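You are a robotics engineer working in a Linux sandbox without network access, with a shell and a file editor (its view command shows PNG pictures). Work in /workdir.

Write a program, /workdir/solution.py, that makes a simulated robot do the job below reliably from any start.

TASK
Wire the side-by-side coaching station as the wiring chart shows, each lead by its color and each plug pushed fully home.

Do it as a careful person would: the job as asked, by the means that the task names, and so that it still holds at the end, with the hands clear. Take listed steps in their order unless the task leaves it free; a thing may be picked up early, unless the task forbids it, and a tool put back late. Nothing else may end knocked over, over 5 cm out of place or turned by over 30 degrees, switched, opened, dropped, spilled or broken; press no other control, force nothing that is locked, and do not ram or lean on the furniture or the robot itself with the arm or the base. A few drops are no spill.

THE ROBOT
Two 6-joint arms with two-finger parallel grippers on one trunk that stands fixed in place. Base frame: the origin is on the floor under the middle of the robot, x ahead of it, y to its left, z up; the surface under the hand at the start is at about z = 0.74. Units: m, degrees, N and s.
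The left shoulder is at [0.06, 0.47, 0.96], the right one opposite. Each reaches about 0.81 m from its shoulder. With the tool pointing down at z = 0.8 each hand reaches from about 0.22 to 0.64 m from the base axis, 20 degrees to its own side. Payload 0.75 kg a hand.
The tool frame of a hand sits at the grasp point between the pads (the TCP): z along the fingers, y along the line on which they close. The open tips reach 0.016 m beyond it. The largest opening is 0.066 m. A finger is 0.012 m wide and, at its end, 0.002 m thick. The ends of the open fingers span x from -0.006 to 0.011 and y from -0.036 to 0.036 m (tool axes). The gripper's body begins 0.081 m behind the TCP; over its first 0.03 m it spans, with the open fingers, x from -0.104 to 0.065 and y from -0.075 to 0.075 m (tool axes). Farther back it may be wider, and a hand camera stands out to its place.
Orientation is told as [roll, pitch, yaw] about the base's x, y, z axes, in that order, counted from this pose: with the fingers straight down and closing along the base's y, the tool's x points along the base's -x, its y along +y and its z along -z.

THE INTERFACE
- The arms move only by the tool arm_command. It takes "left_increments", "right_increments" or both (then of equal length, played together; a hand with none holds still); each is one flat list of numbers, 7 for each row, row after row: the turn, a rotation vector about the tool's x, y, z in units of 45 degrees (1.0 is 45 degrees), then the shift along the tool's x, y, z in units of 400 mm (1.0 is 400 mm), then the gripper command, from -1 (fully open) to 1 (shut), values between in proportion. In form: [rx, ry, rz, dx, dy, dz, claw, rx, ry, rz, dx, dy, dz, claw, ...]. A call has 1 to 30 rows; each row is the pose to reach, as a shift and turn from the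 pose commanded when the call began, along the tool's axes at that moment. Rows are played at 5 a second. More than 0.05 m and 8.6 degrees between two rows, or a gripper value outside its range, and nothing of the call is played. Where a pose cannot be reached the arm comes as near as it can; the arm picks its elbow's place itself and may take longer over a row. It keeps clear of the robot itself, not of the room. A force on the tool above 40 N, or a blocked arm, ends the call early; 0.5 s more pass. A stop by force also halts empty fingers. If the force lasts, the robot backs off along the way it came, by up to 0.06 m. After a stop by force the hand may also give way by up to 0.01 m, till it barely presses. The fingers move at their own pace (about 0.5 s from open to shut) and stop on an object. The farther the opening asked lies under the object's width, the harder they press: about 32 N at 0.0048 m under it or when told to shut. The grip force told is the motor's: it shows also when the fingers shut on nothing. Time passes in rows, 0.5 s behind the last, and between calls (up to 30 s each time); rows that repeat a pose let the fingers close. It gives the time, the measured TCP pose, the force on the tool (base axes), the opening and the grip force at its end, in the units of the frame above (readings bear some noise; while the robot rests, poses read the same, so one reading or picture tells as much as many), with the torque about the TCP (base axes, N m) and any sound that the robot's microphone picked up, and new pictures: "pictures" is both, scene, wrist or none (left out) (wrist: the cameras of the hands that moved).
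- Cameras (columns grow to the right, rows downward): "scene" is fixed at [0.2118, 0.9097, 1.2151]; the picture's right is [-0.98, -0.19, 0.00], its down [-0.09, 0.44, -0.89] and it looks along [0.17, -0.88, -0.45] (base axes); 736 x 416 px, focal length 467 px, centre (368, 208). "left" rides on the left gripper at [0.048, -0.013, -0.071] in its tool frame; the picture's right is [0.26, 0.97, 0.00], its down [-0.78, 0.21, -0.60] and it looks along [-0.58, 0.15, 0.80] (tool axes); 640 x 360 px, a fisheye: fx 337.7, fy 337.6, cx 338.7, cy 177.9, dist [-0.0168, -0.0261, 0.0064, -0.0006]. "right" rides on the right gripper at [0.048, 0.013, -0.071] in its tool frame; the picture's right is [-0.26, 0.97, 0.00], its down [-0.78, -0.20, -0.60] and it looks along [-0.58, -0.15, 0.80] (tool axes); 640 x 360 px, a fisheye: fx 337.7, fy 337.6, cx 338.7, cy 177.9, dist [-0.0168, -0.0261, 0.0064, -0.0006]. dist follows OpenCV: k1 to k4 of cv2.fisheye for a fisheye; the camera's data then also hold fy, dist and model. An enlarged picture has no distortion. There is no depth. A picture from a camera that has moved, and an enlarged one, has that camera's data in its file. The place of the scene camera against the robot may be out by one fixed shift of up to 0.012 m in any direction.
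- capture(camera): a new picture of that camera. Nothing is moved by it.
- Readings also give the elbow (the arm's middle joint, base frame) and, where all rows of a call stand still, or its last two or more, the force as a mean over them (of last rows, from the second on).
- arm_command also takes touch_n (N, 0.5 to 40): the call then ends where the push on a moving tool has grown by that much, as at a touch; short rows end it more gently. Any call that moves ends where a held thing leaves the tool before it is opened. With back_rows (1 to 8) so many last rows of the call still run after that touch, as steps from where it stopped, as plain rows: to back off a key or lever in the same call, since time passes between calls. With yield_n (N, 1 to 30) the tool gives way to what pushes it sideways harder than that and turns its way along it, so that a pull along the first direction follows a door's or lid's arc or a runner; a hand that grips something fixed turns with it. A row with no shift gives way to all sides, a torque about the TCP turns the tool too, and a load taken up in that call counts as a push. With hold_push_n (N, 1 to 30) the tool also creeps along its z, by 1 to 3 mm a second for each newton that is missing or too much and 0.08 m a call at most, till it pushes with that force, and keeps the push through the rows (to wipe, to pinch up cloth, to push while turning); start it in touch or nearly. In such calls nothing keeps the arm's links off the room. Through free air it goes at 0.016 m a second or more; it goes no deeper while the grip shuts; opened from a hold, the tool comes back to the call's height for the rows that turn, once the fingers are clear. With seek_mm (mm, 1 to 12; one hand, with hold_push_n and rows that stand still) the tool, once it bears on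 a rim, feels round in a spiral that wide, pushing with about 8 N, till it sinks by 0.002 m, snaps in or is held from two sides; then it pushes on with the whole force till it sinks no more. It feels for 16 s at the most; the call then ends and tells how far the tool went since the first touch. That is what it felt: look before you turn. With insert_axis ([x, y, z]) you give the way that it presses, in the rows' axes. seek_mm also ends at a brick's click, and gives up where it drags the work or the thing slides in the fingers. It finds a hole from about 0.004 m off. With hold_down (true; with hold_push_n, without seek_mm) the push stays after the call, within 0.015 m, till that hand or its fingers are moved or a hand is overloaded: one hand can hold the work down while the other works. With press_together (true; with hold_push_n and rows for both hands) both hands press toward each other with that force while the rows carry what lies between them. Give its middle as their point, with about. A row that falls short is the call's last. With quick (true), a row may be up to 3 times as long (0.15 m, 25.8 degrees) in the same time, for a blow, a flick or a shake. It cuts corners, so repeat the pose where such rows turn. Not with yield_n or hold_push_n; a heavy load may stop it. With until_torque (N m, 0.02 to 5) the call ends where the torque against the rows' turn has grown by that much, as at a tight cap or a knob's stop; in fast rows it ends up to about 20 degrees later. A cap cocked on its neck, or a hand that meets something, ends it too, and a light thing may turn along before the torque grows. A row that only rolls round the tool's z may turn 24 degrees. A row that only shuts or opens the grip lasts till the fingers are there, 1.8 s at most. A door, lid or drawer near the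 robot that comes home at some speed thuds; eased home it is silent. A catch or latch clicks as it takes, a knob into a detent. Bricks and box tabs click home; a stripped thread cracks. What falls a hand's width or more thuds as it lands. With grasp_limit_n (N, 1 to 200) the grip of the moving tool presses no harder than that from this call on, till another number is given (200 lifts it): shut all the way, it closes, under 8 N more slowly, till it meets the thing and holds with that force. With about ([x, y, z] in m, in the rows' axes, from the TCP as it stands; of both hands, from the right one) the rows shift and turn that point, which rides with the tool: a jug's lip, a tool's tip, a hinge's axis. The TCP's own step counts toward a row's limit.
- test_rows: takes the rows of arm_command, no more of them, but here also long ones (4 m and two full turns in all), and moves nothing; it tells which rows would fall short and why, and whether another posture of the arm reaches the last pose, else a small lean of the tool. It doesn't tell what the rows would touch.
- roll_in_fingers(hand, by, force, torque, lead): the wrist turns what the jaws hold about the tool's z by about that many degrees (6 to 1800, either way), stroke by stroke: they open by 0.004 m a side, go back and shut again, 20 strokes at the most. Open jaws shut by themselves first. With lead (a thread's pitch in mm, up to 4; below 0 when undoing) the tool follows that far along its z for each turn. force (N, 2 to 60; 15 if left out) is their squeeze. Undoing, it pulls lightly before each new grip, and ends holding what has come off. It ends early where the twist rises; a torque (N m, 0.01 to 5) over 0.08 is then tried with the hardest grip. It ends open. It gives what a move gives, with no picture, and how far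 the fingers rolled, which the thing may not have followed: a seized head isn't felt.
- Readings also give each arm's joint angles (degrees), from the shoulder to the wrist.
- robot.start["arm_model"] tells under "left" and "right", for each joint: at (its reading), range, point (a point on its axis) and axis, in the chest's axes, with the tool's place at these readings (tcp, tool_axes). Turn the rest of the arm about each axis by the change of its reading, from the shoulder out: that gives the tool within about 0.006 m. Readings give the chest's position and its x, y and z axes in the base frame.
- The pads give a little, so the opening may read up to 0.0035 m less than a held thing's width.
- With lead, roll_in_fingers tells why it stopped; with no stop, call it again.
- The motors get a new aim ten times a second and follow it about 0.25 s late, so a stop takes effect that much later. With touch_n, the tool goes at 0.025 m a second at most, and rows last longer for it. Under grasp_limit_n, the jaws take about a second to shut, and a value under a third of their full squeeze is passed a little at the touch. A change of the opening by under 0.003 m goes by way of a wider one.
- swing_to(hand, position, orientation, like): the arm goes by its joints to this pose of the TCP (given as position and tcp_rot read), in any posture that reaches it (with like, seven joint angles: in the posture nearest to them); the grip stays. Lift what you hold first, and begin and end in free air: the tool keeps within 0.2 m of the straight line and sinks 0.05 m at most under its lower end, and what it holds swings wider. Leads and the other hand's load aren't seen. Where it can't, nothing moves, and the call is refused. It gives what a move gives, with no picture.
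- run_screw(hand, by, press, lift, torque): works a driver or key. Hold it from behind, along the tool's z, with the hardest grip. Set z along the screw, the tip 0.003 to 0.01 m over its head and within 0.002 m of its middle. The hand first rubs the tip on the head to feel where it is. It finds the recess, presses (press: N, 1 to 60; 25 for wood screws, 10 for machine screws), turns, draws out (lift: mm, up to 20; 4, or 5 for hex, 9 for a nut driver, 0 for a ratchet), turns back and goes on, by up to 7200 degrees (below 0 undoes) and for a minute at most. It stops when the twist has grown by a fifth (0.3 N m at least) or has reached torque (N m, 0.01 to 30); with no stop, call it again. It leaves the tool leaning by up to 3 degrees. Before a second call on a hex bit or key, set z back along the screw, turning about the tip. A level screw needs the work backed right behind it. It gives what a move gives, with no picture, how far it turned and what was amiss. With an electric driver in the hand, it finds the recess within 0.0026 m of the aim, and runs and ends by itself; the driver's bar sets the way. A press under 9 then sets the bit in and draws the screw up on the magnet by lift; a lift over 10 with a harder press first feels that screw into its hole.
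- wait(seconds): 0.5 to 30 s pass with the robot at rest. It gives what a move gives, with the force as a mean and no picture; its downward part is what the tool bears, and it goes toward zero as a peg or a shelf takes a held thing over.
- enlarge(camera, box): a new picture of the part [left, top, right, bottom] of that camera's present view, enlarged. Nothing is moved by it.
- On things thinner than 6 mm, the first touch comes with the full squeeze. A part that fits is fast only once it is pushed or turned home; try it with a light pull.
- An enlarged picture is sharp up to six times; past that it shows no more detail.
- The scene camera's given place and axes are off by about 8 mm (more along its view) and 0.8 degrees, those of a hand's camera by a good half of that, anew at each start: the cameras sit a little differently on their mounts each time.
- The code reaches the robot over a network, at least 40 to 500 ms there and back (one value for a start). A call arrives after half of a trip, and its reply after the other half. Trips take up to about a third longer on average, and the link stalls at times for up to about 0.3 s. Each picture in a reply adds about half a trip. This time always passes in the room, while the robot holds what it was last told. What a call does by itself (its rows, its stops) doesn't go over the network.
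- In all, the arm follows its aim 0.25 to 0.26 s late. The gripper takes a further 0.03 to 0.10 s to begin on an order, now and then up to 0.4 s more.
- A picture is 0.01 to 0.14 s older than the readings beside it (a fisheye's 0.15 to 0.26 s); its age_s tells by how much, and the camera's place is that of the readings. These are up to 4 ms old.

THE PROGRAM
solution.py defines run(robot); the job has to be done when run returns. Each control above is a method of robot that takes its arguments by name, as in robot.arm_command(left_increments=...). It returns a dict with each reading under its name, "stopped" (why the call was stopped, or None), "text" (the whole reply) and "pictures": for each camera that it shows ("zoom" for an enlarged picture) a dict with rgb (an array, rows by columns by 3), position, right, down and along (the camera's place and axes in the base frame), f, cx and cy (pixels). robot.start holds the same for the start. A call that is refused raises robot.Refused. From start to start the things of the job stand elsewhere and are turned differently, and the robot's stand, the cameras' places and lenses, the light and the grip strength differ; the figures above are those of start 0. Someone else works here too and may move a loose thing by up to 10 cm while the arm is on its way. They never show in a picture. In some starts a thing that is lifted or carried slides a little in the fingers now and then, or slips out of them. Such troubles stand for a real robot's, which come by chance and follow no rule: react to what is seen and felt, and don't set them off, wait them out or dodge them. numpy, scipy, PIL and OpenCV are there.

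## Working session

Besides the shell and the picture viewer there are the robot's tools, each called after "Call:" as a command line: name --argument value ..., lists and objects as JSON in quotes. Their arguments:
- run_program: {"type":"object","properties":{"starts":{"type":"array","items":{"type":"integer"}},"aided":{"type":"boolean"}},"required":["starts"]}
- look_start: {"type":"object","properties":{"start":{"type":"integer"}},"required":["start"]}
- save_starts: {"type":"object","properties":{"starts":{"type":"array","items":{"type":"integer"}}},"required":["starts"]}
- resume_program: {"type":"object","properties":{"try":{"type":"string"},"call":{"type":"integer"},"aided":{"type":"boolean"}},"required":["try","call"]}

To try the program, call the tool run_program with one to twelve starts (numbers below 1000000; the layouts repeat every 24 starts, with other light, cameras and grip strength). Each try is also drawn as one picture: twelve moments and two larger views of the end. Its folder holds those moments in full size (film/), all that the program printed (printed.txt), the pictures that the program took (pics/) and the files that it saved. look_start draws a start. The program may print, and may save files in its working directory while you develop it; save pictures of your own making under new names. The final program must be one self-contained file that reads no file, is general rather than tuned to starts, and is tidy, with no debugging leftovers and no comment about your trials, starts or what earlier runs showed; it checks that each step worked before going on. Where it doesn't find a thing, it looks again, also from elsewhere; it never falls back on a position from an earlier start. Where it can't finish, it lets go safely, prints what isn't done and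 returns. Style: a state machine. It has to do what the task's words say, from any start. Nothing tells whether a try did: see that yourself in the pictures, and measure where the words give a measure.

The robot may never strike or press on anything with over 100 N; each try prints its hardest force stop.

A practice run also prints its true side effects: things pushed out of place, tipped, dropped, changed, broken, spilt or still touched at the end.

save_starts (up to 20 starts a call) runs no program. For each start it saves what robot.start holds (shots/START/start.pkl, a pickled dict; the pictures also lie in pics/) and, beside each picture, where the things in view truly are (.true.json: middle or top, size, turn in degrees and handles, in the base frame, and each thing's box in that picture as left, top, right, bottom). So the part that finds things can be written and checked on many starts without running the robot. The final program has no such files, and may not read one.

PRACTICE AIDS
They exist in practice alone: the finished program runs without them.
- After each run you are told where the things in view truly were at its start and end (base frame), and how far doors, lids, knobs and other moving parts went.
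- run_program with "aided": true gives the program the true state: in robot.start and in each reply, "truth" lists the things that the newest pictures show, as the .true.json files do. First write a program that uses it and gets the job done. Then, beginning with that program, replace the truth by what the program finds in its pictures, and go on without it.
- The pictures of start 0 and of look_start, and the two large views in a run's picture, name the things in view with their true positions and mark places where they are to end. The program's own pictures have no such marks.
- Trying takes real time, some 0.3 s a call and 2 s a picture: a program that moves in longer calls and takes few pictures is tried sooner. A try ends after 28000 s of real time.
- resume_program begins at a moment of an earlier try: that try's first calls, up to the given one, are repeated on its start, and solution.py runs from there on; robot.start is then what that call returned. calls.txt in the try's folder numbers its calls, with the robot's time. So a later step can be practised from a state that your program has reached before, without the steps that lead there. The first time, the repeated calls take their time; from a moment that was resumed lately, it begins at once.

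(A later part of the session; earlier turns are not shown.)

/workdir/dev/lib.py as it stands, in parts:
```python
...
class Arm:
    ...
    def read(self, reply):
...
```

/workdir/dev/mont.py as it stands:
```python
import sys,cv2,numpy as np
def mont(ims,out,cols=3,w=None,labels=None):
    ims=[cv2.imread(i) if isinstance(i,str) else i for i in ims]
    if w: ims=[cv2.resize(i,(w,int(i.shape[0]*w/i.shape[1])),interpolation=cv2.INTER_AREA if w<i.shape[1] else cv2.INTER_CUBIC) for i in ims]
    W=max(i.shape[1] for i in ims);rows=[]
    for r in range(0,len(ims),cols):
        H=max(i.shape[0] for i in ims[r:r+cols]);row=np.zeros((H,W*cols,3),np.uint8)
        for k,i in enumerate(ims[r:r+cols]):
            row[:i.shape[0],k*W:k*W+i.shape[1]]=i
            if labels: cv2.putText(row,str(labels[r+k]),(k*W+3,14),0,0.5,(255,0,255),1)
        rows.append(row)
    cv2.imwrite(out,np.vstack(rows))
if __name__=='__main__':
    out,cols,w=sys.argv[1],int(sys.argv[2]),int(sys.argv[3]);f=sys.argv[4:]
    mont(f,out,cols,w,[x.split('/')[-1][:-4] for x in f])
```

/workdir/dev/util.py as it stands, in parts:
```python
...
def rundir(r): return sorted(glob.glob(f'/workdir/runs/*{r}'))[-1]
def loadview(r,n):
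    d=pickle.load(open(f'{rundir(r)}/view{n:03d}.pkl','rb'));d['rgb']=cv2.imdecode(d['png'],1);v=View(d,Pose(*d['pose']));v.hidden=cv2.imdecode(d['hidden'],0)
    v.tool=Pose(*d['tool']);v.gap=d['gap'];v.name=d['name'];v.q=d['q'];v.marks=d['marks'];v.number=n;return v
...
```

```bash
cd /workdir; cat src/00_head.py src/05_dev.py src/10_models.py src/40_plugs.py
```

```text
"""Wires the side-by-side coaching station.

Lengths are in mm and angles in radians. The station's frame has its origin on the table under the
devices' common front face: x points into the sockets, y to the left and z up.
"""
from collections import Counter
from dataclasses import dataclass, replace
from functools import cached_property, lru_cache
from itertools import product

import cv2
import numpy as np
from scipy import ndimage
from scipy.spatial.transform import Rotation

DEG = np.pi / 180
X, Y, Z = np.eye(3)


# ---------------------------------------------------------------- geometry

def unit(v):
    return v / np.maximum(np.linalg.norm(v, axis=-1, keepdims=True), 1e-12)


def turn(rotvec):
    return Rotation.from_rotvec(rotvec).as_matrix()


def rotvec(matrix):
    return Rotation.from_matrix(matrix).as_rotvec()


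def wrap(angle):
    return (angle + np.pi) % (2 * np.pi) - np.pi


def grid(xs, ys, zs):
    return np.array(list(product(xs, ys, zs)), float)


class Pose:
    """A rigid transform: pose(points) maps points, a @ b chains two."""

    def __init__(self, R=np.eye(3), p=(0, 0, 0)):
        self.R, self.p = np.array(R, float), np.array(p, float)

    def __call__(self, points):
        return np.asarray(points) @ self.R.T + self.p

    def __matmul__(self, other):
        return Pose(self.R @ other.R, self(other.p))

    @property
    def inv(self):
        return Pose(self.R.T, -self.p @ self.R)

    @property
    def heading(self):
        return np.arctan2(self.R[1, 0], self.R[0, 0])

    def shifted(self, shift):
        return Pose(self.R, self.p + shift)

    def moved(self, step):
        """This pose after a step (turn, shift) along its own axes."""
        return self @ Pose(turn(step[:3]), step[3:])

    def step_to(self, other):
        return np.r_[rotvec(self.R.T @ other.R), (other.p - self.p) @ self.R]


def spread(turns, shifts):
    """Standard deviations of a step, from degrees and millimetres."""
    return np.r_[np.broadcast_to(turns, 3) * DEG, np.broadcast_to(shifts, 3)]


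def rounded_box(low, high, radius=0.0):
    """Points whose convex hull is a box with rounded edges."""
    low, high = np.array(low, float), np.array(high, float)
    signs = grid(*[(-1, 1)] * 3)[:, None]
    bulge = unit(grid(*[(0, 0.45, 1)] * 3)[1:]) if radius else np.zeros((1, 3))
    return ((low + high) / 2 + signs * ((high - low) / 2 - radius + radius * bulge)).reshape(-1, 3)


def lathe(*rings):
    """Points on rings (x, radius) round the x axis."""
    a = np.linspace(0, 2 * np.pi, 36, endpoint=False)
    return np.vstack([np.c_[np.full_like(a, x), r * np.cos(a), r * np.sin(a)] for x, r in rings])


#DEV{
import pickle as _pickle, time as _time, os as _os
np.set_printoptions(precision=2, suppress=True, linewidth=250)
_state = {"t": 0, "n": 0, "calls": 0}
def note(*a):
    line = "%6.1f " % _state["t"] + " ".join(str(np.round(x, 2)) if isinstance(x, (float, np.floating)) else str(x) for x in a)
    if _os.environ.get("NOTE"): print(line)
    elif "runs/" in _os.getcwd(): open("log.txt", "a").write(line + "\n")
def trace(arm, options):
    r = arm.reply; _state["t"] = r["t"]; _state["calls"] += 1
    extra = [l for l in r["text"].split("\n") if not l.startswith(("left_", "right_", "left joints", "right joints", "chest", "t:", "stops so far"))]
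    with open("trace.pkl", "ab") as f: _pickle.dump((arm.name, r["t"], arm.linkage.inverse(arm.aim, arm.q)[0], arm.q, arm.force, options, r["stopped"], arm.pose.R, arm.pose.p), f)
    note("  #%d" % _state["calls"], arm.name[0], arm.pose.p.round(1), "F", arm.force, "gap", arm.gap, options or "", " | ".join(extra)[:400])
def keep(arm, view, picture):
    _state["n"] += 1; _state["calls"] += 1; view.number = _state["n"]
    told = camera_pose(picture) @ arm.told_mount.inv
    note("  #%d view" % _state["calls"], _state["n"], arm.name[0], "f", view.f, "drift", told.p - arm.reading.p)
    _views.append((arm.name, view, arm.pose, arm.gap, arm.q))
    flush(3)
_views = []
def flush(left=0):
    while len(_views) > left:
        name, v, tool, gap, q = _views.pop(0)
        _pickle.dump(dict(name=name, png=cv2.imencode(".png", v.rgb)[1], hidden=cv2.imencode(".png", v.hidden)[1], f=v.f, cx=v.centre[0], cy=v.centre[1],
                          pose=(v.pose.R, v.pose.p), tool=(tool.R, tool.p), gap=gap, q=q, marks=getattr(v, "marks", [])), open("view%03d.pkl" % v.number, "wb"))
def mark(views, colour, pose):
    for v in views: v.marks = getattr(v, "marks", []) + [(colour, pose.R, pose.p)]
DEV_LIMIT = 1100
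DEV_STOP = None
DEV_REAL = 3600
import threading as _threading
def _watchdog(t0=_time.time()):
    while _time.time() - t0 < DEV_REAL: _threading.Event().wait(5)
    note("WATCHDOG"); _os._exit(3)
if "runs/" in _os.getcwd(): _threading.Thread(target=_watchdog, daemon=True).start()
def truth_note(tag, arm, pose, colour):
    truth = arm.reply.get("truth")
    note("pose", tag, pose.p, rotvec(pose.R) / DEG)
    if truth:
        things = [t for t in (truth["things"] if isinstance(truth, dict) else truth) if t["name"] == colour + " plug"]
        mid = pose(((SHAPES[colour].tip[0] - 36) / 2, 0, 0))
        for t in sorted(things, key=lambda t: np.linalg.norm(arm.calibration.base(1000 * np.array(t["centre"])) - mid))[:1]:
            note("TRUTH", tag, t["centre"], "err", arm.calibration.base(1000 * np.array(t["centre"])) - mid, "yaw", t.get("yaw"), "tilt", t.get("tilt"), t.get("foot_top_z"))
#DEV}
# ---------------------------------------------------------------- what the things look like

@dataclass
class Part:
    """A convex piece of one colour."""
    colour: str
    points: np.ndarray

    def at(self, pose):
        return Part(self.colour, pose(self.points))


@dataclass(frozen=True)
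class Socket:
    name: str
    y: float
    width: float
    height: float
    face: float = 0.25  # brightness of the face round it, as a share of its rim's

    @property
    def centre(self):
        return np.array([0.0, self.y, SOCKET_HEIGHT])


@dataclass(frozen=True)
class Shape:
    """A plug: its body lies behind x = 0, with the boot behind that, and its metal tip ahead."""
    width: float
    height: float
    tip: tuple  # length, width, height
    round: bool = False

    def fits(self, socket):
        return 0 < socket.width - self.tip[1] < 2 and 0 < socket.height - self.tip[2] < 2

    @lru_cache(maxsize=None)
    def parts(self, colour):
        length, radius = self.tip[0], self.width / 2
        boot = lathe((-BODY_LENGTH, 4.0), (-BODY_LENGTH - BOOT_LENGTH, 2.7))
        if self.round:
            pin = self.tip[1] / 2
            body = lathe((-BODY_LENGTH, radius - 0.5), (1 - BODY_LENGTH, radius), (0, radius))
            tip = lathe((0, pin), *[(length - pin + pin * np.sin(a), pin * np.cos(a)) for a in (0, 0.6, 1.3)])
        else:
            body = rounded_box((-BODY_LENGTH, -radius, -self.height / 2), (0, radius, self.height / 2), 1.7)
            face = grid((0,), (-0.5, 0.5), (-0.5, 0.5)) * self.tip
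            tip = np.vstack([face, face + (length - 1.5) * X, face - np.sign(face) * 0.8 * Z + length * X])
        return [Part(colour, body), Part(colour, boot), Part("metal", tip)]


class Cord(Shape):
    """A short piece of cable, which is found and gripped like a plug's body."""

    def parts(self, colour):
        return [Part(colour, lathe((-BODY_LENGTH, self.width / 2), (0, self.width / 2)))]


def device(colour, right, left, depth, desk=0.0):
    """A box on the table; `desk` is the height of a sloping top at its back."""
    points = rounded_box((0.2, right, 0), (depth, left, DEVICE_HEIGHT), 4.8)
    if desk:
        sides = (right + 1, left - 1)
        points = np.vstack([points, grid((1.2,), sides, (60,)), grid((depth - 1,), sides, (desk,))])
    return Part(colour, points)


TABLE_HEIGHT = 740.0
DEVICE_HEIGHT = 58.5
SOCKET_HEIGHT = 28.2
DEVICES = [device("green", 333.3, 398.7, 85), device("yellow", 238.3, 303.8, 85), device("black", 43.6, 208.4, 80),
           device("black", -134, 16, 120.4, 89.5), device("red", -254, -164, 80), device("white", -406.7, -281.3, 80.5)]
SOCKETS = [
    Socket("trainee amplifier LINE", 366, 4.5, 4.5),
    Socket("coach amplifier LINE", 271, 4.5, 4.5),
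    Socket("splitter TRAINEE", 186, 4.5, 4.5),
    Socket("splitter COACH", 146, 4.5, 4.5),
    Socket("splitter RECORD", 106, 4.5, 4.5),
    Socket("splitter PHONE", 66, 13.1, 9.2),
    Socket("console AUDIO", -24, 13.1, 9.2),
    Socket("console NET", -94, 13.1, 9.2),
    Socket("recorder INPUT", -188, 4.5, 4.5),
    Socket("recorder USB", -230, 13.4, 5.8),
    Socket("hub USB", -304, 13.4, 5.8, 1.0),
    Socket("hub VOICE", -344, 13.1, 9.2, 1.0),
    Socket("hub DATA", -384, 13.1, 9.2, 1.0),
]

BODY_LENGTH = 26.0
BOOT_LENGTH = 10.0
JACK = Shape(12, 12, (14, 3.5, 3.5), round=True)
MODULAR = Shape(15, 13, (13, 11.7, 8))
USB = Shape(16, 10, (9, 12, 4.5))
CORD = Cord(4, 4, (0, 0, 0), round=True)
CORD_LENGTH = 450.0
SHAPES = {"green": JACK, "yellow": JACK, "red": JACK, "black": MODULAR, "blue": MODULAR, "white": USB}

# One finger of the shut hand, in the tool's axes.
FINGER = np.vstack([grid((-1.5, 8.5), (0, 1.5), (16,)), grid((-21.7, 20.3), (5.7, 26.2), (-40,))])
KNUCKLE = np.vstack([grid((-15, 17), (3.9, 19), (-22,)), grid((-20, 32), (5.2, 30), (-35,)), grid((-26, 35), (6.7, 34), (-50,))])
CARRIAGE = grid((-20, 20), (6, 38), (-52, -75))
# The rest of the hand: its rail, the camera behind, the box ahead and the wrist.
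HAND = [grid((-22, 30), (-58, 58), (-74, -102)), grid((43, 67), (-27, 27), (-64, -90)),
        grid((-104, -45), (-23, 23), (-100, -150)), grid((-30, 30), (-35, 35), (-100, -230))]


def fingers(gap, *pieces):
    return [Part("black", (piece + gap / 2 * Y) * (1, side, 1)) for piece in pieces for side in (-1, 1)]


# ---------------------------------------------------------------- finding the plugs

@dataclass(eq=False)
class Plug:
    colour: str
    pose: Pose
    score: float = 1.0
    shape: Shape = None

    def __post_init__(self):
        self.shape = self.shape or SHAPES[self.colour]

    @property
    def parts(self):
        return self.shape.parts(self.colour)

    @property
    def middle(self):
        return self.pose(-BODY_LENGTH / 2 * X)

    @property
    def pitch(self):
        return -np.arcsin(self.pose.R[2, 0])

    @property
    def reversed(self):
        return replace(self, pose=self.pose @ Pose(turn(np.pi * Z), -BODY_LENGTH * X))

    @property
    def on_side(self):
        return abs(self.pose.R[2, 1]) > abs(self.pose.R[2, 2])

    @property
    def across(self):
        return self.shape.height if self.on_side else self.shape.width

    @property
    def upright(self):
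        return self.shape.width if self.on_side else self.shape.height

    @property
    def footprint(self):
        """The upright frame on the table under the plug."""
        return Pose(turn(self.pose.heading * Z), self.pose.p * (1, 1, 0))

    def is_at(self, other, within):
        return self.colour == other.colour and np.linalg.norm(self.middle - other.middle) < within


def thick_spots(view, colour):
    """Places on the table where something of that colour is about as thick as a plug."""
    mask = np.uint8((view.likeness(colour) > 0.5) & (view.hidden | view.built == 0))
    mask = cv2.morphologyEx(mask, cv2.MORPH_CLOSE, np.ones((3, 3)))
    depth = cv2.GaussianBlur(cv2.distanceTransform(mask, cv2.DIST_L2, 5), (0, 0), 1.0)
    rows, columns = np.nonzero((depth == ndimage.maximum_filter(depth, 9)) & (depth > 2))
    places, spots = view.on_level(np.c_[columns, rows] + 0.5, 6.0), []
    radii = (depth[rows, columns] + 0.5) / view.pixels_per_mm(places)
    for i in np.argsort(abs(radii - 7)):
        apart = all(np.linalg.norm(places[i] - spot) > 12 for spot in spots)
        if 3.4 < radii[i] < 15 and apart and -310 < places[i, 0] < 110 and view.shows_well(places[i]):
            spots.append(places[i])
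    return spots[:10]


def judged(view, plug):
    """The plug with its score marked down for gaps in its body, for its own colour ahead of it and for no cable behind it."""
    unseen = view.hidden | view.built
    behind = unseen | view.cover([plug.parts[0].at(plug.pose)], 0.5)

    def share(points, mask, otherwise):
        uv = view.project(plug.pose(points))
        seen = sample(mask, uv, 255) == 0
        return np.max((np.sum(sample(view.likeness(plug.colour), uv) * seen, axis=-1) + otherwise) / (seen.sum(axis=-1) + 1))

    def fan(start, lengths, pitches, swing):
        bends = turn(grid((0,), pitches, range(-swing, swing + 1, 5)) * DEG)
        return start * X + np.outer(lengths, X) @ np.swapaxes(bends, 1, 2)

    body = share(grid(range(-23, -2, 2), (-3, 0, 3), (-2, 2)), unseen, 0.8)
    ahead = share(fan(0, range(12 if plug.colour == "white" else 7, 26, 2), (0,), 5), behind, 0)
    tail = share(fan(-BODY_LENGTH - BOOT_LENGTH, range(-15, -2), (-25, 0, 25), 45), behind, 0.8)
    gaps = 0.1 * (1 - body) - 0.08 if plug.colour in ("black", "white") else 0.4 * (1 - body)
    return replace(plug, score=plug.score - gaps - 0.25 * ahead - 0.2 * (1 - tail))


def slid(view, plug, rough=False):
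    """The plug, shifted and turned a little on the table to where it fits the view best."""
    frame = Pose(plug.footprint.R, plug.middle)
    within = frame.inv @ plug.pose
    parts = [part.at(within) for part in plug.parts]
    if rough:
        pose, score = Match(view, parts, frame, (2.0,), 4).search(spread((0, 0, 6), (5, 2, 0)), 100, (0.4,))
    else:
        pose, score = Match(view, parts, frame, (0.8, 2), 2).search(spread((0, 0, 4), (2.5, 1.2, 0)), 240, (0.5, 0.3, 0.15))
    return replace(plug, pose=pose @ within, score=score)


def clearest(plugs):
    return sorted(plugs, key=lambda plug: -plug.score)


def plug_at(view, colour, spot):
    """The plug that, lying at about this spot, fits the view best."""
    shape, guesses = SHAPES[colour], []
    ways = [(0, shape.height)] + [(np.pi / 2, shape.width)] * (shape.width > shape.height + 3)
    for heading, (roll, height) in product(np.arange(0, 360, 20) * DEG, ways):
        pose = Pose(turn(heading * Z), np.r_[spot[:2], height / 2]) @ Pose(turn(roll * X), BODY_LENGTH / 2 * X)
        guesses.append(slid(view, Plug(colour, pose), rough=True))
    plugs = clearest(slid(view, guess) for guess in clearest(guesses)[:2 * len(ways) + 1])
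    return clearest(judged(view, plug) for plug in plugs + [slid(view, plugs[0].reversed)])[0]


def propped(view, plug):
    """The plug as it fits a close view best: lying flat, or standing on its tip with its cable holding it up."""
    corners, plugs = np.vstack([part.points for part in plug.parts]) + BODY_LENGTH / 2 * X, []
    for pitch in np.radians([0, 10, 17, 24, 32, 42]):
        R = turn(pitch * plug.footprint.R[:, 1]) @ plug.pose.R
        middle = view.on_level(view.project([plug.middle]), -min(corners @ R[2]))[0]
        plugs.append(slid(view, replace(plug, pose=Pose(R, middle + R[:, 0] * BODY_LENGTH / 2))))
    return max(plugs, key=lambda plug: plug.score - 0.1 * abs(plug.pitch) ** 0.5)


def find_plugs(view, colour):
    """The plugs of that colour that lie on the table in this view, the clearest first."""
    plugs = []
    for plug in clearest(plug_at(view, colour, spot) for spot in thick_spots(view, colour)):
        whole = view.shows(plug.pose(np.outer((-BODY_LENGTH - BOOT_LENGTH, -BODY_LENGTH / 2, 6), X))).all()
        if whole and plug.score > 0.39 and not any(plug.is_at(other, 12) for other in plugs):
            plugs.append(plug)
    return plugs


def crossed_by_cable(view, plug):
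    """Whether another lead lies across the front half of the plug."""
    places = grid(range(-10, plug.shape.tip[0] + 1), (0,), (plug.upright / 2,))[:, None, None]
    wings = grid(range(-10, 11, 2), (plug.across / 2 + 4,), (0,))[:, None] * np.linspace(-1, 1, 7)[:, None]
    uv = view.project(Pose(plug.footprint.R, plug.pose.p)(places + wings))
    return any(sample(view.likeness(colour), uv).min(axis=2).max() > 0.6 for colour in SHAPES if colour != plug.colour)


def refit(view, plug, sigma, pivot):
    """The plug fitted to the view, given that it is off by a step of about `sigma` at x = pivot."""
    about = Pose(p=pivot * X)
    parts, prior = [part.at(about.inv) for part in plug.parts], plug.pose @ about
    pose, score = Match(view, parts, prior, (0.8, 2), 2).search(sigma, 1200, leash=0.03)
    pose = fit_pose([view], parts, pose, prior, sigma, (1.5, 1.0, 0.6), 1)[0]
    return replace(plug, pose=pose @ about.inv, score=score)


def held_plug(view, plug):
    """The plug as the view shows it in the fingers, where it may sit tilted or the wrong way round."""
    about, sigma = Pose(p=-BODY_LENGTH / 2 * X), spread((0.1, 5, 1.5), (3, 0.4, 1.3))
    tilted = [replace(plug, pose=plug.pose @ about.moved(spread((0, pitch, 0), 0)) @ about.inv) for pitch in (0, -13, 13, 26)]
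    fits = [judged(view, refit(view, guess, sigma, about.p[0])) for guess in tilted + [plug.reversed]]
    note("    fits", np.array([fit.score for fit in fits]))  #DEV
    return max(fits, key=lambda fit: fit.score - min(0.25 * np.linalg.norm(plug.pose.step_to(fit.pose)[:3]), 0.12))


def seated_plug(view, socket, colour):
    """The plug as the view shows it in or just in front of this socket; its score is low if there is none."""
    plug = refit(view, Plug(colour, Pose(p=socket.centre - 2 * X)), spread((0.1, 1.5, 1), (5, 0.6, 0.6)), 0)
    mark([view], colour, plug.pose); note("seat", plug.score, plug.pose.p - socket.centre, socket.name)  #DEV
    return plug


def follow_cord(view, plug):
    """Places 5 mm apart along a plug's cable, taken to lie on the table, as far as the view shows it."""
    boot, place = view.on_level(view.project(plug.pose(np.outer((-BODY_LENGTH, -BODY_LENGTH - BOOT_LENGTH), X))), 2.0)
    heading, path, blind = np.arctan2(*(place - boot)[1::-1]), [place], 0
    bends, likeness = np.radians(np.arange(-40, 41, 4)), view.likeness(plug.colour) * (view.hidden == 0)
    while len(path) < CORD_LENGTH / 5 and blind < 6:
        ways = turn(np.outer(heading + bends, Z))
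        lines = path[-1] + grid(range(2, 13), (-5, 0, 5), (0,)) @ np.swapaxes(ways, 1, 2)
        right, middle, left = np.moveaxis(sample(likeness, view.project(lines)).reshape(len(bends), -1, 3), 2, 0)
        scores = np.mean(middle - 0.7 * np.minimum(left, right) - 0.15 * (left + right), axis=1) - 0.2 * abs(bends)
        blind = 0 if scores.max() > 0.25 else blind + 1
        heading += bends[scores.argmax()]
        path.append(path[-1] + 5 * ways[scores.argmax(), :, 0])
    return np.array(path[:len(path) - blind])


def cord_pieces(path, colour):
    """The straight pieces of a cable, heading toward the path's start, with their distances from it."""
    for i in range(3, len(path) - 3):
        chord = path[i - 3] - path[i + 3]
        if np.linalg.norm(chord) > 28.5:
            pose = Pose(turn(np.arctan2(chord[1], chord[0]) * Z), path[i] + unit(chord) * BODY_LENGTH / 2)
            yield 5.0 * i, Plug(colour, pose, shape=CORD)
```

```bash
cd /workdir/dev; cat ins.py | head -50; grep -l BUG ../runs/014*/log.txt; grep -h BUG ../runs/014*/log.txt | cut -c1-900 | head; python ins.py 014_start26
```

```text
import sys,re,glob
def short(b): return re.sub(r'(\d\.\d)\d+',r'\1',b).replace('[ ','[').replace(' ]',']')
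for r in sys.argv[1:]:
  for d in sorted(glob.glob(f'/workdir/runs/{r}')):
    print('\n#####',d.split('/')[-1],end='')
    for l in open(d+'/log.txt'):
        t=l[:6].strip();b=' '.join(l[7:].split());o=''
        if b.startswith(('grasp','cord left','cord right')):
            g=re.sub(r'\.\d*','',b.split('False')[0].split('True')[0]).replace('grasp ','').replace('left','L').replace('right','R').replace('lean ','l').replace('roll ','r').replace('[ ','[').replace(' ]',']')+' B'*('True' in b)
        if b.startswith('== approach'): o=f'\n{float(t):4.0f} {b.split()[2][:4]} {b.split()[-2][:4]} {g}'
        if b.startswith('in hand'): v=[float(x) for x in re.findall(r'-?\d+\.\d*',b)];o=f'|h{v[0]:.2f} p{v[2]:.0f} x{v[4]:.1f}'
        if b.startswith(('== insert','== press')): t0=float(t)
        if b.startswith(('== press','== put_down','== search','== recover')): o=' <'+b.split()[1]+'>'
        if 'hold_push_n' in b:
            m=re.search(r'touch: (\[.*?\])',b);o=f" {float(t)-t0:.0f}s{'/%.1f'%(1000*eval(m.group(1))[0]) if m else ''}{' SNAP' if 'snap' in b.partition('heard')[2] else ''}{' '+b.split('hand): ')[-1][:14] if 'stopped' in b else ''}";t0=float(t)
        if b.startswith('!!'): o=f' !!({t}) '+b[3:90]
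        if b.startswith('WATCH'): o=b
        print(o,end='')
    print('\n end',t)

##### 014_start26
  76 red INPU R [-45 23 6] 114 l22 r-30 |h0.67 p-0 x-0.0 11s/8.2 SNAP it sank and be <search>
 152 red RECO R [-82 -121 6] 97 l22 r0  <put_down> <search>
 183 red RECO L [-91 73 6] 61 l22 r-12  !!(200.9) the fingers shut on nothing <search>
 209 red RECO L [-83 67 6] 68 l22 r-12  !!(224.8) the fingers shut on nothing <search>
 236 red RECO L [-76 62 6] 68 l22 r-12 |h0.32 p-1 x0.3 13s/3.2|h0.30 p-5 x1.3 !!(285.2) the plug does not go in as it is held <put_down> <search>
 298 red RECO L [-96 119 6] 63 l22 r0 |h0.38 p-1 x0.1 9s/26.8 it sank and be|h0.08 p-3 x7.2 !!(337.9) the plug does not go in as it is held <put_down>
 346 blue VOIC R [-109 -89 6] 91 l16 r0 |h0.22 p-2 x-0.0 4s/9.9 SNAP it sank and be <search>
 389 blue NET R [-138 -94 6] 75 l22 r0  !!(407.4) the plug is not held by its sides <put_down> <search>
 418 blue NET R [-73 -94 6] 57 l22 r0 |h0.59 p-0 x-0.2 4s/9.4 SNAP it sank and be <search>
 472 blac AUDI R [-171 113 6] 99 l30 r0 |h0.62 p-0 x0.1 12s/14.5 SNAP it sank and be <search>
 534 blac PHON L [-233 77 6] 94 l22 r0 |h0.10 p1 x3.4 11s/27.4 it sank and be|h0.20 p1 x1.1 !!(579.5) the plug does not go in as it is held <put_down> <search>
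 591 blac PHON L [-65 58 6] 18 l22 r0 |h0.09 p2 x-0.4 10s/29.6 it sank and be|h0.25 p-17 x0.1 !!(627.7) the plug does not go in as it is held <put_down> <search>
 641 blac PHON L [-85 89 6] 30 l22 r0 |h0.06 p3 x-0.7 15s/27.7 it sank and be|h0.27 p-1 x2.4 !!(688.9) the plug does not go in as it is held <put_down>
 698 gree TRAI L [-196 399 6] 67 l22 r0  !!(712.5) the plug slipped out <search>
 738 gree TRAI L [-190 399 6] 63 l22 r0  !!(751.3) the fingers shut on nothing <search>
 766 gree LINE L [-241 419 6] 67 l22 r0  !!(782.3) the fingers shut on nothing <search>
 792 gree LINE L [-237 418 6] 67 l22 r0  !!(808.2) the fingers shut on nothing <search>
 846 whit USB R [-189 -208 8] 58 l22 r12  !!(851.3) it does not lie as it was seen <search>
 881 whit USB R [-187 -206 8] 57 l22 r12  !!(885.7) it does not lie as it was seen <search> !!(915.9) a plug cannot be gripped where it lies
 920 whit None cord R [-237 -287 2] 62 l0 r0  <put_down> <search>
 963 whit USB R [-181 -340 5] 97 l22 r0  <put_down> <search>
1009 whit USB R [-84 -252 5] 89 l22 r0 |h0.61 p-5 x-0.8 4s/8.7 SNAP it sank and be <search> !!(1066.1) no loose plug is in sight
1070 whit None cord R [-72 -373 2] -65 l22 r0  <put_down> <search>
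 end 1120.8
```

```bash
cd /workdir/dev; grep -h "mount" ../runs/014*/log.txt | cut -c1-100; cat show.py lg.sh vw.sh; sed -n 1,40p ../runs/014_start26/log.txt | cut -c1-220
```

```text
   5.3 mount left [ 51.45 -18.57 -77.1 ] 0.84
  23.2 mount right [ 43.34   9.24 -71.89] 0.99
   5.7 mount left [ 43.14  -9.63 -70.26] 0.57
  24.2 mount right [ 45.45  12.13 -68.62] 1.0
   5.6 mount left [ 50.96 -11.55 -61.39] 0.95
  23.3 mount right [ 46.69   9.17 -67.71] 0.95
   5.5 mount left [ 48.55 -13.45 -69.66] 0.93
  20.7 mount right [ 49.11   9.16 -74.43] 0.99
   5.4 mount left [ 48.38 -12.43 -67.58] 0.93
  22.0 mount right [ 52.78  13.95 -73.94] 0.99
   5.4 mount left [ 46.14 -14.66 -70.19] 0.92
  20.6 mount right [ 49.33  19.17 -78.15] 0.85
   5.3 mount left [ 51.05  -8.82 -67.76] 0.91
  20.7 mount right [ 43.03  14.57 -62.23] 0.97
   4.9 mount left [ 47.19 -12.25 -72.36] 0.95
  19.7 mount right [ 47.38  14.85 -72.47] 0.99
   4.6 mount left [ 52.33 -16.98 -71.7 ] 0.98
  19.5 mount right [ 48.02  15.09 -62.35] 0.99
   5.5 mount left [ 48.19 -14.55 -73.06] 0.9
  21.9 mount right [ 47.19   9.83 -65.73] 0.99
   5.2 mount left [ 48.87 -10.42 -66.58] 0.92
  21.4 mount right [ 49.78  12.88 -62.94] 0.93
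   5.2 mount left [ 45.38 -17.74 -77.68] 0.84
  20.7 mount right [ 43.65  15.36 -64.17] 0.94
from util import *
cols,w=int(sys.argv[1]),int(sys.argv[2]);ims=[];L=[]
for a in sys.argv[3:]:
  if '_' in a: r=a;continue
  for n in range(int(a.split('-')[0]),int(a.split('-')[-1])+1):
    v=loadview(r,n);k=v.pixels_per_mm(v.pose((0,0,250)));im=draw(v,DEVICES,spacing=14/k,gamma=.75,col=(255,255,0))
    for i,(c,R,p) in enumerate(v.marks): draw(v,[q.at(Pose(R,p)) for q in (SHAPES[c].parts(c) if c in SHAPES else [Part('black',lathe((-12,2),(12,2)))])],im,(255,0,255),7/v.pixels_per_mm(p))
    ims.append(im[::-1,::-1].copy());L.append(n)
mont(ims,'/workdir/v/a.png',cols,w,L)
#!/bin/bash
# lg.sh RUN t0 t1 [grep -v pattern]
awk -v a=$2 -v b=$3 '$1>=a && $1<=b' /workdir/runs/$1/log.txt | grep -v -E "${4:-zzzz}" | sed -E "s/ +/ /g; s/'insert_axis': \[[^]]*\],?//; s/ drift .*//; s/the commanded pose is now the measured one//; s/the (left|right) tool went since the first touch/went/" | awk '{ if ($2=="go") {$1="";$2=""; printf "%s", $0} else printf "\n%s", $0}' | cut -c1-240
#!/bin/bash
# vw.sh RUN t0 t1 : view numbers with states
awk -v a=$2 -v b=$3 '$2=="=="{s=$3} $1>=a && $1<=b && $3=="view"{printf "%s:%s@%d ", $4, s, $1}' /workdir/runs/$1/log.txt; echo
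   0.0 == calibrate None None 0
   3.6   #1 r [-213.1 -451.   218.3] F [3.  0.8 0.5] gap 65.9  
   3.6       go [ 0.11  0.21 -0.54 -0.64  0.14  0.24] [-2.33  1.6  -1.68]
   5.7   #2 l [-132.1  246.1  251. ] F [ 4.2 -3.2  1.5] gap 65.9  
   5.7       go [-0.09 -0.06 -0.16 -0.06 -0.3  -0.22] [-1.71  0.58 -1.75]
   5.7   #3 view 1 l f 506.7 drift [ 0.68  0.77 -0.09]
   5.7 mount left [ 43.14  -9.63 -70.26] 0.57
   5.7   #4 view 2 l f 527.1 drift [ 0.69  0.87 -0.08]
   5.7       located 333 343 12 12
   5.7     learn left [ 2.52  2.31  3.54 23.8  22.45 12.53] [ -3.23  -0.57   0.04  -4.45 -21.57   1.57]
  10.0   #5 l [-119.3  216.   228.5] F [0.3 0.2 2.1] gap 65.9  
  10.0       go [ 0.08 -0.15  0.08 -0.35 -0.12  0.35] [-0.08 -0.16 -0.85]
  10.0   #6 view 3 l f 488.4 drift [ 0.95  0.42 -0.24]
  10.0       located 348 353 10 10
  10.0     learn left [0.26 0.42 0.27 2.34 1.72 1.34] [ 0.08 -0.18 -0.1   1.35 -3.87  0.81]
  13.4   #7 l [-84.3 169.8 195. ] F [-3.5  2.5  0.4] gap 65.9  
  13.4       go [ 0.13 -0.26  0.22 -0.35  0.07  0.14] [ 1.64 -0.38 -0.37]
  13.4   #8 view 4 l f 454.6 drift [ 2.31 -0.24  0.16]
  13.4       located 320 348 18 18
  13.4     learn left [0.3  0.27 0.29 1.5  1.72 1.59] [ 0.56 -0.56  0.43  2.8  -1.4   0.4 ]
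  18.5   #9 l [-56.  274.9 216.3] F [-4.5  2.8 -1.1] gap 65.9  
  18.5       go [ 0.17 -0.2   0.01  0.05  0.36  0.12] [ 1.7   0.51 -1.35]
  18.5   #10 view 5 l f 423.1 drift [-0.47 -0.27  0.53]
  18.5       located 265 277 6 6
  18.5     learn left [0.22 0.25 0.18 1.29 1.42 1.02] [-0.41 -0.05 -0.22 -2.95  6.75 -2.98]
  21.8   #11 l [-224.8  481.4  213.4] F [ 1.4  0.2 -0.7] gap 65.9  
  21.8       go [ 0.05  0.42 -0.58 -0.78  0.5   0.55] [-1.27 -2.35 -1.05]
  24.2   #12 r [-129.3 -246.7  249.8] F [-1.9 -2.3 -0.9] gap 65.9  
  24.2       go [ 0.11 -0.39 -0.12 -0.04  0.04  0.38] [ 0.15 -0.66 -3.39]
  24.2   #13 view 6 r f 506.7 drift [-0.02 -0.22 -0.05]
  24.2 mount right [ 45.45  12.13 -68.62] 1.0
  24.2   #14 view 7 r f 523.9 drift [0.1  0.01 0.09]
  24.2       located 310 350 12 12
  24.2     learn right [ 2.46  2.37  3.53 24.13 21.76 12.59] [  1.8    1.84  -0.77 -15.19  -2.69  -1.77]
  28.7   #15 r [-119.7 -218.1  226.9] F [0.1 0.6 1.4] gap 65.9  
  28.7       go [ 0.27 -0.17 -0.05  0.05 -0.17  0.22] [ 0.61 -2.14 -1.79]
  28.7   #16 view 8 r f 497.4 drift [-0.38 -0.53 -0.47]
  28.7       located 315 370 10 10
  28.7     learn right [0.27 0.44 0.28 2.69 1.81 1.4 ] [ 0.08 -0.09 -0.1   0.56 -0.44 -0.23]
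  32.1   #17 r [ -85.7 -171.1  193.3] F [-3.3 -1.9  1. ] gap 65.9  
```

```bash
cd /workdir/dev; cat util.py; cat ../src/20_view.py
```

```text
import sys;sys.path.insert(0,'/workdir/dev')
from lib import *
import lib,pickle,glob,json,time
from mont import mont
np.set_printoptions(precision=2,suppress=True,linewidth=200)
def loadpic(f):
    j=json.load(open(f[:-4]+'.json'));j['rgb']=cv2.imread(f)[:,:,::-1].copy();return j
def campose(j): return Pose(Rotation.from_matrix(np.array([j['right'],j['down'],j['along']]).T).as_matrix(),np.array(j['position'])*1000)
MOUNT={'left':Pose(Rotation.from_matrix(np.array([[.256,.967,0],[-.775,.206,-.597],[-.577,.153,.802]]).T).as_matrix(),(48,-13,-71)),
 'right':Pose(Rotation.from_matrix(np.array([[-.256,.967,0],[-.775,-.206,-.597],[-.577,-.153,.802]]).T).as_matrix(),(48,13,-71))}
def draw(v,parts,im=None,col=(255,0,255),spacing=1,gamma=1):
    if im is None: im=(255*(v.rgb[:,:,::-1]/255)**gamma).astype('u1').copy()
    for c,p,n in v.outline(parts,spacing):
        for u in v.project(p): cv2.circle(im,tuple(np.int32((u-.5)*16)),10,col,-1,cv2.LINE_AA,4)
    return im
ST={0:(-.72,474.81,-14.83),17:(-1.01,579.58,30.16),21:(.03,430.31,36.85),8:(.09,483.96,-112.55),9:(-.2,529.04,38.52),6:(.37,582.14,41.86)}
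def station(s): return Pose(turn(ST[s][0]*DEG*Z),(*ST[s][1:],740.2))
def true_plugs(s):
    o={}
    for c in ('scene','left','right'):
        for t in json.load(open(f'/workdir/shots/{s%24}/pics/000_{c}.true.json'))['things']:
            if 'plug' in t['name']: o[tuple(t['centre'])]=t
    return list(o.values())
def rundir(r): return sorted(glob.glob(f'/workdir/runs/*{r}'))[-1]
def loadview(r,n):
    d=pickle.load(open(f'{rundir(r)}/view{n:03d}.pkl','rb'));d['rgb']=cv2.imdecode(d['png'],1);v=View(d,Pose(*d['pose']));v.hidden=cv2.imdecode(d['hidden'],0)
    v.tool=Pose(*d['tool']);v.gap=d['gap'];v.name=d['name'];v.q=d['q'];v.marks=d['marks'];v.number=n;return v
def loadtrace(r):
    o=[]
    with open(rundir(r)+'/trace.pkl','rb') as f:
        while f.peek(1): o.append(pickle.load(f))
    return o
def crop(v,p,size,n=380):
    u=v.project(p);k=n/(size*v.pixels_per_mm(p));A=np.array([[k,0,n/2-k*u[0]+k/2-.5],[0,k,n/2-k*u[1]+k/2-.5]])
    return View(dict(rgb=cv2.warpAffine(v.rgb,A,(n,n),flags=cv2.INTER_CUBIC),f=v.f*k,cx=n/2+k*(v.centre[0]-u[0]),cy=n/2+k*(v.centre[1]-u[1])),v.pose)
# ---------------------------------------------------------------- pictures

# The mix of red, green and blue that is high on each colour once the table is made grey.
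COLOUR_MIX = {"green": (-1, 1, 0), "red": (1, -1, 0), "yellow": (0.3, 0.5, -0.8), "blue": (-0.6, 0, 0.6),
              "black": (-0.4, -0.4, 0), "white": (0, 0.3, 0.7), "metal": (0, 0.4, 0.6)}


def ramp(value, low, high):
    return np.clip((value - low) / (high - low), 0, 1)


def sample(image, uv, outside=0.0):
    """The image's values at pixel places of any array shape."""
    flat = np.asarray(uv, np.float32).reshape(-1, 2) - 0.5
    rows = np.resize(flat, (len(flat) // 1024 + 1, 1024, 2))
    values = cv2.remap(image, rows, None, cv2.INTER_LINEAR, borderValue=(outside,) * 4)
    return values.reshape(-1, *image.shape[2:])[:len(flat)].reshape(uv.shape[:-1] + image.shape[2:])


def colour_map(image, colour):
    """How much (0 to 1) each pixel of an image, in which the table reads 1, is of that colour."""
    r, g, b = np.moveaxis(np.log(image + 0.05), -1, 0)
    if colour == "green":
        return ramp(g - r, 0.2, 0.5) * ramp(g - b, -0.15, 0.05)
    if colour == "red":
        return ramp(r - g, 0.3, 0.6)
    if colour == "yellow":
        return ramp(g - b, 0.3, 0.65) * ramp(abs(r - g - 0.1), 0.45, 0.3) * ramp(r, -0.7, -0.4)
    if colour == "blue":
        return ramp(b - r, 0.6, 1.0) * ramp(b - g, 0.1, 0.3)
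    plain = ramp(abs(r - g + 0.05), 0.45, 0.25)
    if colour == "black":
        return ramp(r, -0.28, -0.62) * plain * ramp(b - r, 0.95, 0.65)
    return ramp(b, 0.15, 0.4) * ramp(g, -0.1, 0.1) * plain


class View:
    """An undistorted picture with its camera's pose. `hidden` marks the robot in it, `built` the devices."""

    def __init__(self, picture, pose):
        self.rgb, self.pose, self.f = picture["rgb"], pose, picture["f"]
        self.centre = np.array([picture["cx"], picture["cy"]])
        self.hidden = self.built = np.zeros(self.rgb.shape[:2], np.uint8)
        self.maps = {}

    @cached_property
    def bare(self):
        """The pixels that may show the bare table."""
        r, g, b = np.moveaxis(cv2.blur(self.rgb, (3, 3)) + np.float32(1), -1, 0)
        return (r > 1.05 * g) & (r < 1.45 * g) & (b > 0.5 * g) & (b < 0.92 * g) & (g > 60) & (self.hidden | self.built == 0)

    @cached_property
    def image(self):
        """The picture divided by the table's colour."""
        table = np.median(self.rgb[self.bare][::7], axis=0) if self.bare.sum() > 3000 else (165, 140, 100)
        return self.rgb / np.float32(table)

    @cached_property
    def even(self):
        """The image with the light on the table evened out."""
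        light = self.image[..., 0]
        table = np.float32(self.bare & (light > 0.55) & (abs(self.image[..., 2] - light) < 0.15 * light))
        total, count = (cv2.stackBlur(layer, (121, 121)) + 0.01 for layer in (light * table, table))
        return cv2.GaussianBlur(self.image, (0, 0), 0.7) * (count / total)[..., None]

    @cached_property
    def edges(self):
        """The crisp edges, as vectors at twice the angle of their normals."""
        shade = cv2.GaussianBlur(np.log(self.image + 0.15), (0, 0), 1.2)
        dx, dy = cv2.Sobel(shade, -1, 1, 0) / 8, cv2.Sobel(shade, -1, 0, 1) / 8
        doubled = np.dstack([np.sum(dx * dx - dy * dy, axis=2), np.sum(2 * dx * dy, axis=2)])
        strength = np.linalg.norm(doubled, axis=2) ** 0.5
        crisp = np.maximum(strength - cv2.GaussianBlur(strength, (0, 0), 2.5) - 0.3 * np.median(strength), 0)
        return unit(doubled) * (crisp / (crisp + 0.012))[..., None]

    def likeness(self, colour):
        if colour not in self.maps:
            self.maps[colour] = np.float32(colour_map(self.even, colour))
        return self.maps[colour]

    def project(self, points):
        local = self.pose.inv(points)
        return local[..., :2] / np.maximum(local[..., 2:], 1.0) * self.f + self.centre

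    def pixels_per_mm(self, points):
        return self.f / np.maximum(self.pose.inv(points)[..., 2], 1.0)

    def shows(self, points):
        return sample(self.hidden, self.project(points), 255) == 0

    def shows_well(self, points):
        """Which of these places on the table are in plain sight, near enough and not seen too flat."""
        detail = self.pixels_per_mm(points) * unit(self.pose.p - points)[..., 2]
        return (sample(self.hidden | self.built, self.project(points), 255) == 0) & (detail > 0.85)

    def hull(self, points):
        """Indices of the points that form the convex outline, and their pixel places."""
        uv = self.project(points)
        order = cv2.convexHull(uv.astype(np.float32), returnPoints=False).ravel()
        return order, uv[order]

    def cover(self, parts, margin):
        """A mask of what the parts cover, and `margin` mm round it."""
        mask = np.zeros_like(self.hidden)
        for part in parts:
            if self.pose.inv(part.points)[:, 2].max() > 1.0:
                corners = np.int32(np.clip(self.hull(part.points)[1], -30000, 30000))
                width = 2 * margin * self.pixels_per_mm(part.points).min()
                cv2.fillConvexPoly(mask, corners, 255)
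                cv2.polylines(mask, [corners], True, 255, int(np.clip(width, 1, 200)))
        return mask

    def on_level(self, uv, height):
        """The points at this height above the table that show at these pixels."""
        rays = np.c_[(uv - self.centre) / self.f, np.ones(len(uv))] @ self.pose.R.T
        return self.pose.p + rays * (height - self.pose.p[2]) / np.minimum(rays[:, 2:], -1e-3)

    def outline(self, parts, spacing):
        """For each part, its visible outline: points, and outward normals in the picture."""
        hulls = [self.hull(part.points) for part in parts]
        sides = [unit(np.roll(uv, -1, axis=0) - uv)[:, ::-1] * (1, -1) for _, uv in hulls]
        for i, (part, (order, _)) in enumerate(zip(parts, hulls)):
            corners = part.points[np.r_[order, order[0]]]
            if self.pose.inv(corners)[:, 2].min() < 5.0:
                continue
            scale = self.pixels_per_mm(corners.mean(axis=0))
            run = np.r_[0, np.cumsum(np.linalg.norm(np.diff(self.project(corners), axis=0), axis=1))]
            marks = np.arange(0.5 * spacing * scale, run[-1], spacing * scale)
            points = np.stack([np.interp(marks, run, corners[:, k]) for k in range(3)], axis=1)
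            normals = sides[i][np.searchsorted(run, marks) - 1]
            keep = self.shows(points)
            for j, (_, uv) in enumerate(hulls):
                if j != i:
                    beyond = self.project(points) @ sides[j].T - np.sum(uv * sides[j], axis=1)
                    keep &= beyond.max(axis=1) > 0.3 * scale
            if keep.any():
                yield part.colour, points[keep], normals[keep]

    def planes(self, uv, normals):
        """The planes through the camera that show as lines through uv with these normals."""
        tilt = -np.sum((uv - self.centre) * normals, axis=1) / self.f
        across = unit(np.c_[normals, tilt]) @ self.pose.R.T
        return np.c_[across, across @ self.pose.p]

    def edge_clues(self, parts, spacing, reach):
        """Rows (point, plane, weight): each outline point lies in the plane of the edge found by it."""
        clues = [np.zeros((0, 8))]
        for colour, points, normals in self.outline(parts, spacing):
            span = max(reach * self.pixels_per_mm(points).mean(), 2.5)
            step = max(0.5, span / 20)
            offsets = np.arange(-np.ceil(span / step) - 4, np.ceil(span / step) + 5) * step
            uv = self.project(points)
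            lines = uv[:, None] + offsets[:, None] * normals[:, None]
            beside = normals[:, None, ::-1] * (1, -1)
            strips = np.mean([sample(self.image, lines + k * beside) for k in (-2, -1, 0, 1, 2)], axis=0)
            slope = -ndimage.gaussian_filter1d(strips @ COLOUR_MIX[colour], 1.5, axis=1, order=1)
            if colour == "metal":
                slope = abs(slope)
            slope *= 1 - ndimage.maximum_filter1d(sample(self.hidden, lines, 255), 9, axis=1) / 255
            slope /= strips.mean(axis=(1, 2))[:, None] + 0.2
            crest = (slope >= np.roll(slope, 1, 1)) & (slope > np.roll(slope, -1, 1)) & (abs(offsets) <= span)
            score = np.sqrt(np.maximum(slope, 0)) * crest * np.exp(-0.7 * (offsets / span) ** 2)
            rows, best = np.arange(len(uv)), np.clip(score.argmax(axis=1), 1, len(offsets) - 2)
            before, peak, after = (slope[rows, best + k] for k in (-1, 0, 1))
            found = offsets[best] + step * 0.5 * (after - before) / np.maximum(2 * peak - before - after, 1e-6)
            weight = ramp(peak, 0.005, 0.025) * crest[rows, best]
            found = np.where(weight > 0, found, 0)
            clues.append(np.c_[points, self.planes(uv + found[:, None] * normals, normals), weight])
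        return np.vstack(clues)


def misfit(clues):
    return np.sum(clues[:, :3] * clues[:, 3:6], axis=1) - clues[:, 6]


def solve_pose(clues, pose, prior, sigma, noise):
    """Moves a thing, whose points the clues give at `pose`, onto their planes: (pose, covariance)."""
    local, across = pose.inv(clues[:, :3]), clues[:, 3:6]
    for loose in (4, 2, 1, 1, 1):
        miss = np.sum(pose(local) * across, axis=1) - clues[:, 6]
        weight = clues[:, 7] / (1 + (miss / (2 * noise * loose)) ** 2) ** 2 / (3 * noise) ** 2
        slopes = np.c_[np.cross(local, across @ pose.R), across @ pose.R]
        covariance = np.linalg.inv(slopes.T * weight @ slopes + np.diag(sigma ** -2))
        pose = pose.moved(covariance @ (pose.step_to(prior) / sigma ** 2 - slopes.T @ (weight * miss)))
    return pose, covariance


class Match:
    """Scores steps from a pose: each part's colour inside its outline and not outside, and edges along it."""

    def __init__(self, view, parts, pose, depths, spacing):
        self.view, self.pose, self.colours = view, pose, []
        points, normals = [np.zeros((0, 3))], [np.zeros((0, 2))]
        for colour, rim, across in view.outline([part.at(pose) for part in parts], spacing):
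            points.append(rim)
            normals.append(across)
            if colour != "metal":
                out = view.planes(view.project(rim), across)[:, :3]
                inner, outer = (pose.inv(np.vstack([rim + side * d * out for d in depths])) for side in (-1, 1))
                self.colours.append((view.likeness(colour), inner, outer))
        u, v = np.vstack(normals).T
        self.rim, self.doubled, self.layers = pose.inv(np.vstack(points)), np.c_[u * u - v * v, 2 * u * v], len(depths)
        blur = int(np.clip(0.6 * depths[0] * view.pixels_per_mm(pose.p), 1, 8))
        if blur not in view.maps:
            view.maps[blur] = cv2.GaussianBlur(view.edges * (view.hidden == 0)[..., None], (0, 0), blur) * (blur + 0.5)
        self.edges = view.maps[blur]

    def scores(self, steps):
        turns = np.swapaxes(turn(steps[:, :3]), 1, 2)

        def pixels(points):
            return self.view.project(self.pose(points @ turns + steps[:, None, 3:]))

        total = np.sum(np.minimum(np.sum(sample(self.edges, pixels(self.rim)) * self.doubled, axis=2), 1), axis=1)
        for likeness, *pair in self.colours:
            inner, outer = map(pixels, pair)
            seen = sample(self.view.hidden, inner, 255) | sample(self.view.hidden, outer, 255) == 0
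            total += np.sum((sample(likeness, inner) - sample(likeness, outer)) * seen, axis=1) / self.layers
        return total / (2 * max(len(self.rim), 12))

    def search(self, sigma, tries, shrinks=(0.4, 0.3, 0.2, 0.12, 0.07, 0.04), leash=0.0):
        """The best pose that a narrowing random search finds, and its score. A step of one sigma costs `leash`."""
        def rated(steps):
            return self.scores(steps) - leash * np.linalg.norm(steps / (sigma + 1e-9), axis=1)

        random = np.random.default_rng(0)
        steps = random.normal(size=(tries, 6)) * sigma
        for shrink in shrinks:
            best = steps[np.argsort(-rated(steps))[:10]]
            near = np.repeat(best, max(tries // 80, 6), axis=0)
            steps = np.vstack([best, near + random.normal(size=near.shape) * sigma * shrink])
        scores = rated(steps)
        return self.pose.moved(steps[scores.argmax()]), scores.max()


def fit_pose(views, parts, pose, prior, sigma, reaches, spacing):
    """Fits a thing's outline to the edges in the views: (pose, covariance, share of outline found)."""
    for reach in reaches:
        placed = [part.at(pose) for part in parts]
        clues = np.vstack([view.edge_clues(placed, spacing, reach) for view in views])
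        pose, covariance = solve_pose(clues, pose, prior, sigma, reach / 6)
    found = np.sum(np.minimum(2 * clues[:, 7], 1) * (abs(misfit(clues)) < reach / 2))
    return pose, covariance, found / max(len(clues), 10)
```

```bash
cd /workdir/dev; cat > m1.py <<'E'
from util import *
import re
# mount fits: show overlay
ims=[];L=[]
for r in sys.argv[1:]:
  log=open(rundir(r)+'/log.txt').read().split('\n')
  for i,l in enumerate(log):
    if ' mount ' in l:
      n=int(log[i-1].split()[3]);v=loadview(r,n)
      ims.append((255*(v.rgb[:,:,::-1]/255)**.7).astype('u1'));L.append(r[-2:]+l.split()[2]+l.split()[-1])
      print(v.rgb.shape)
mont(ims,'/workdir/v/a.png',2,700,L)
E
python m1.py 014_start26 014_start25
```

```text
(640, 640, 3)
(640, 640, 3)
(640, 640, 3)
(640, 640, 3)
```

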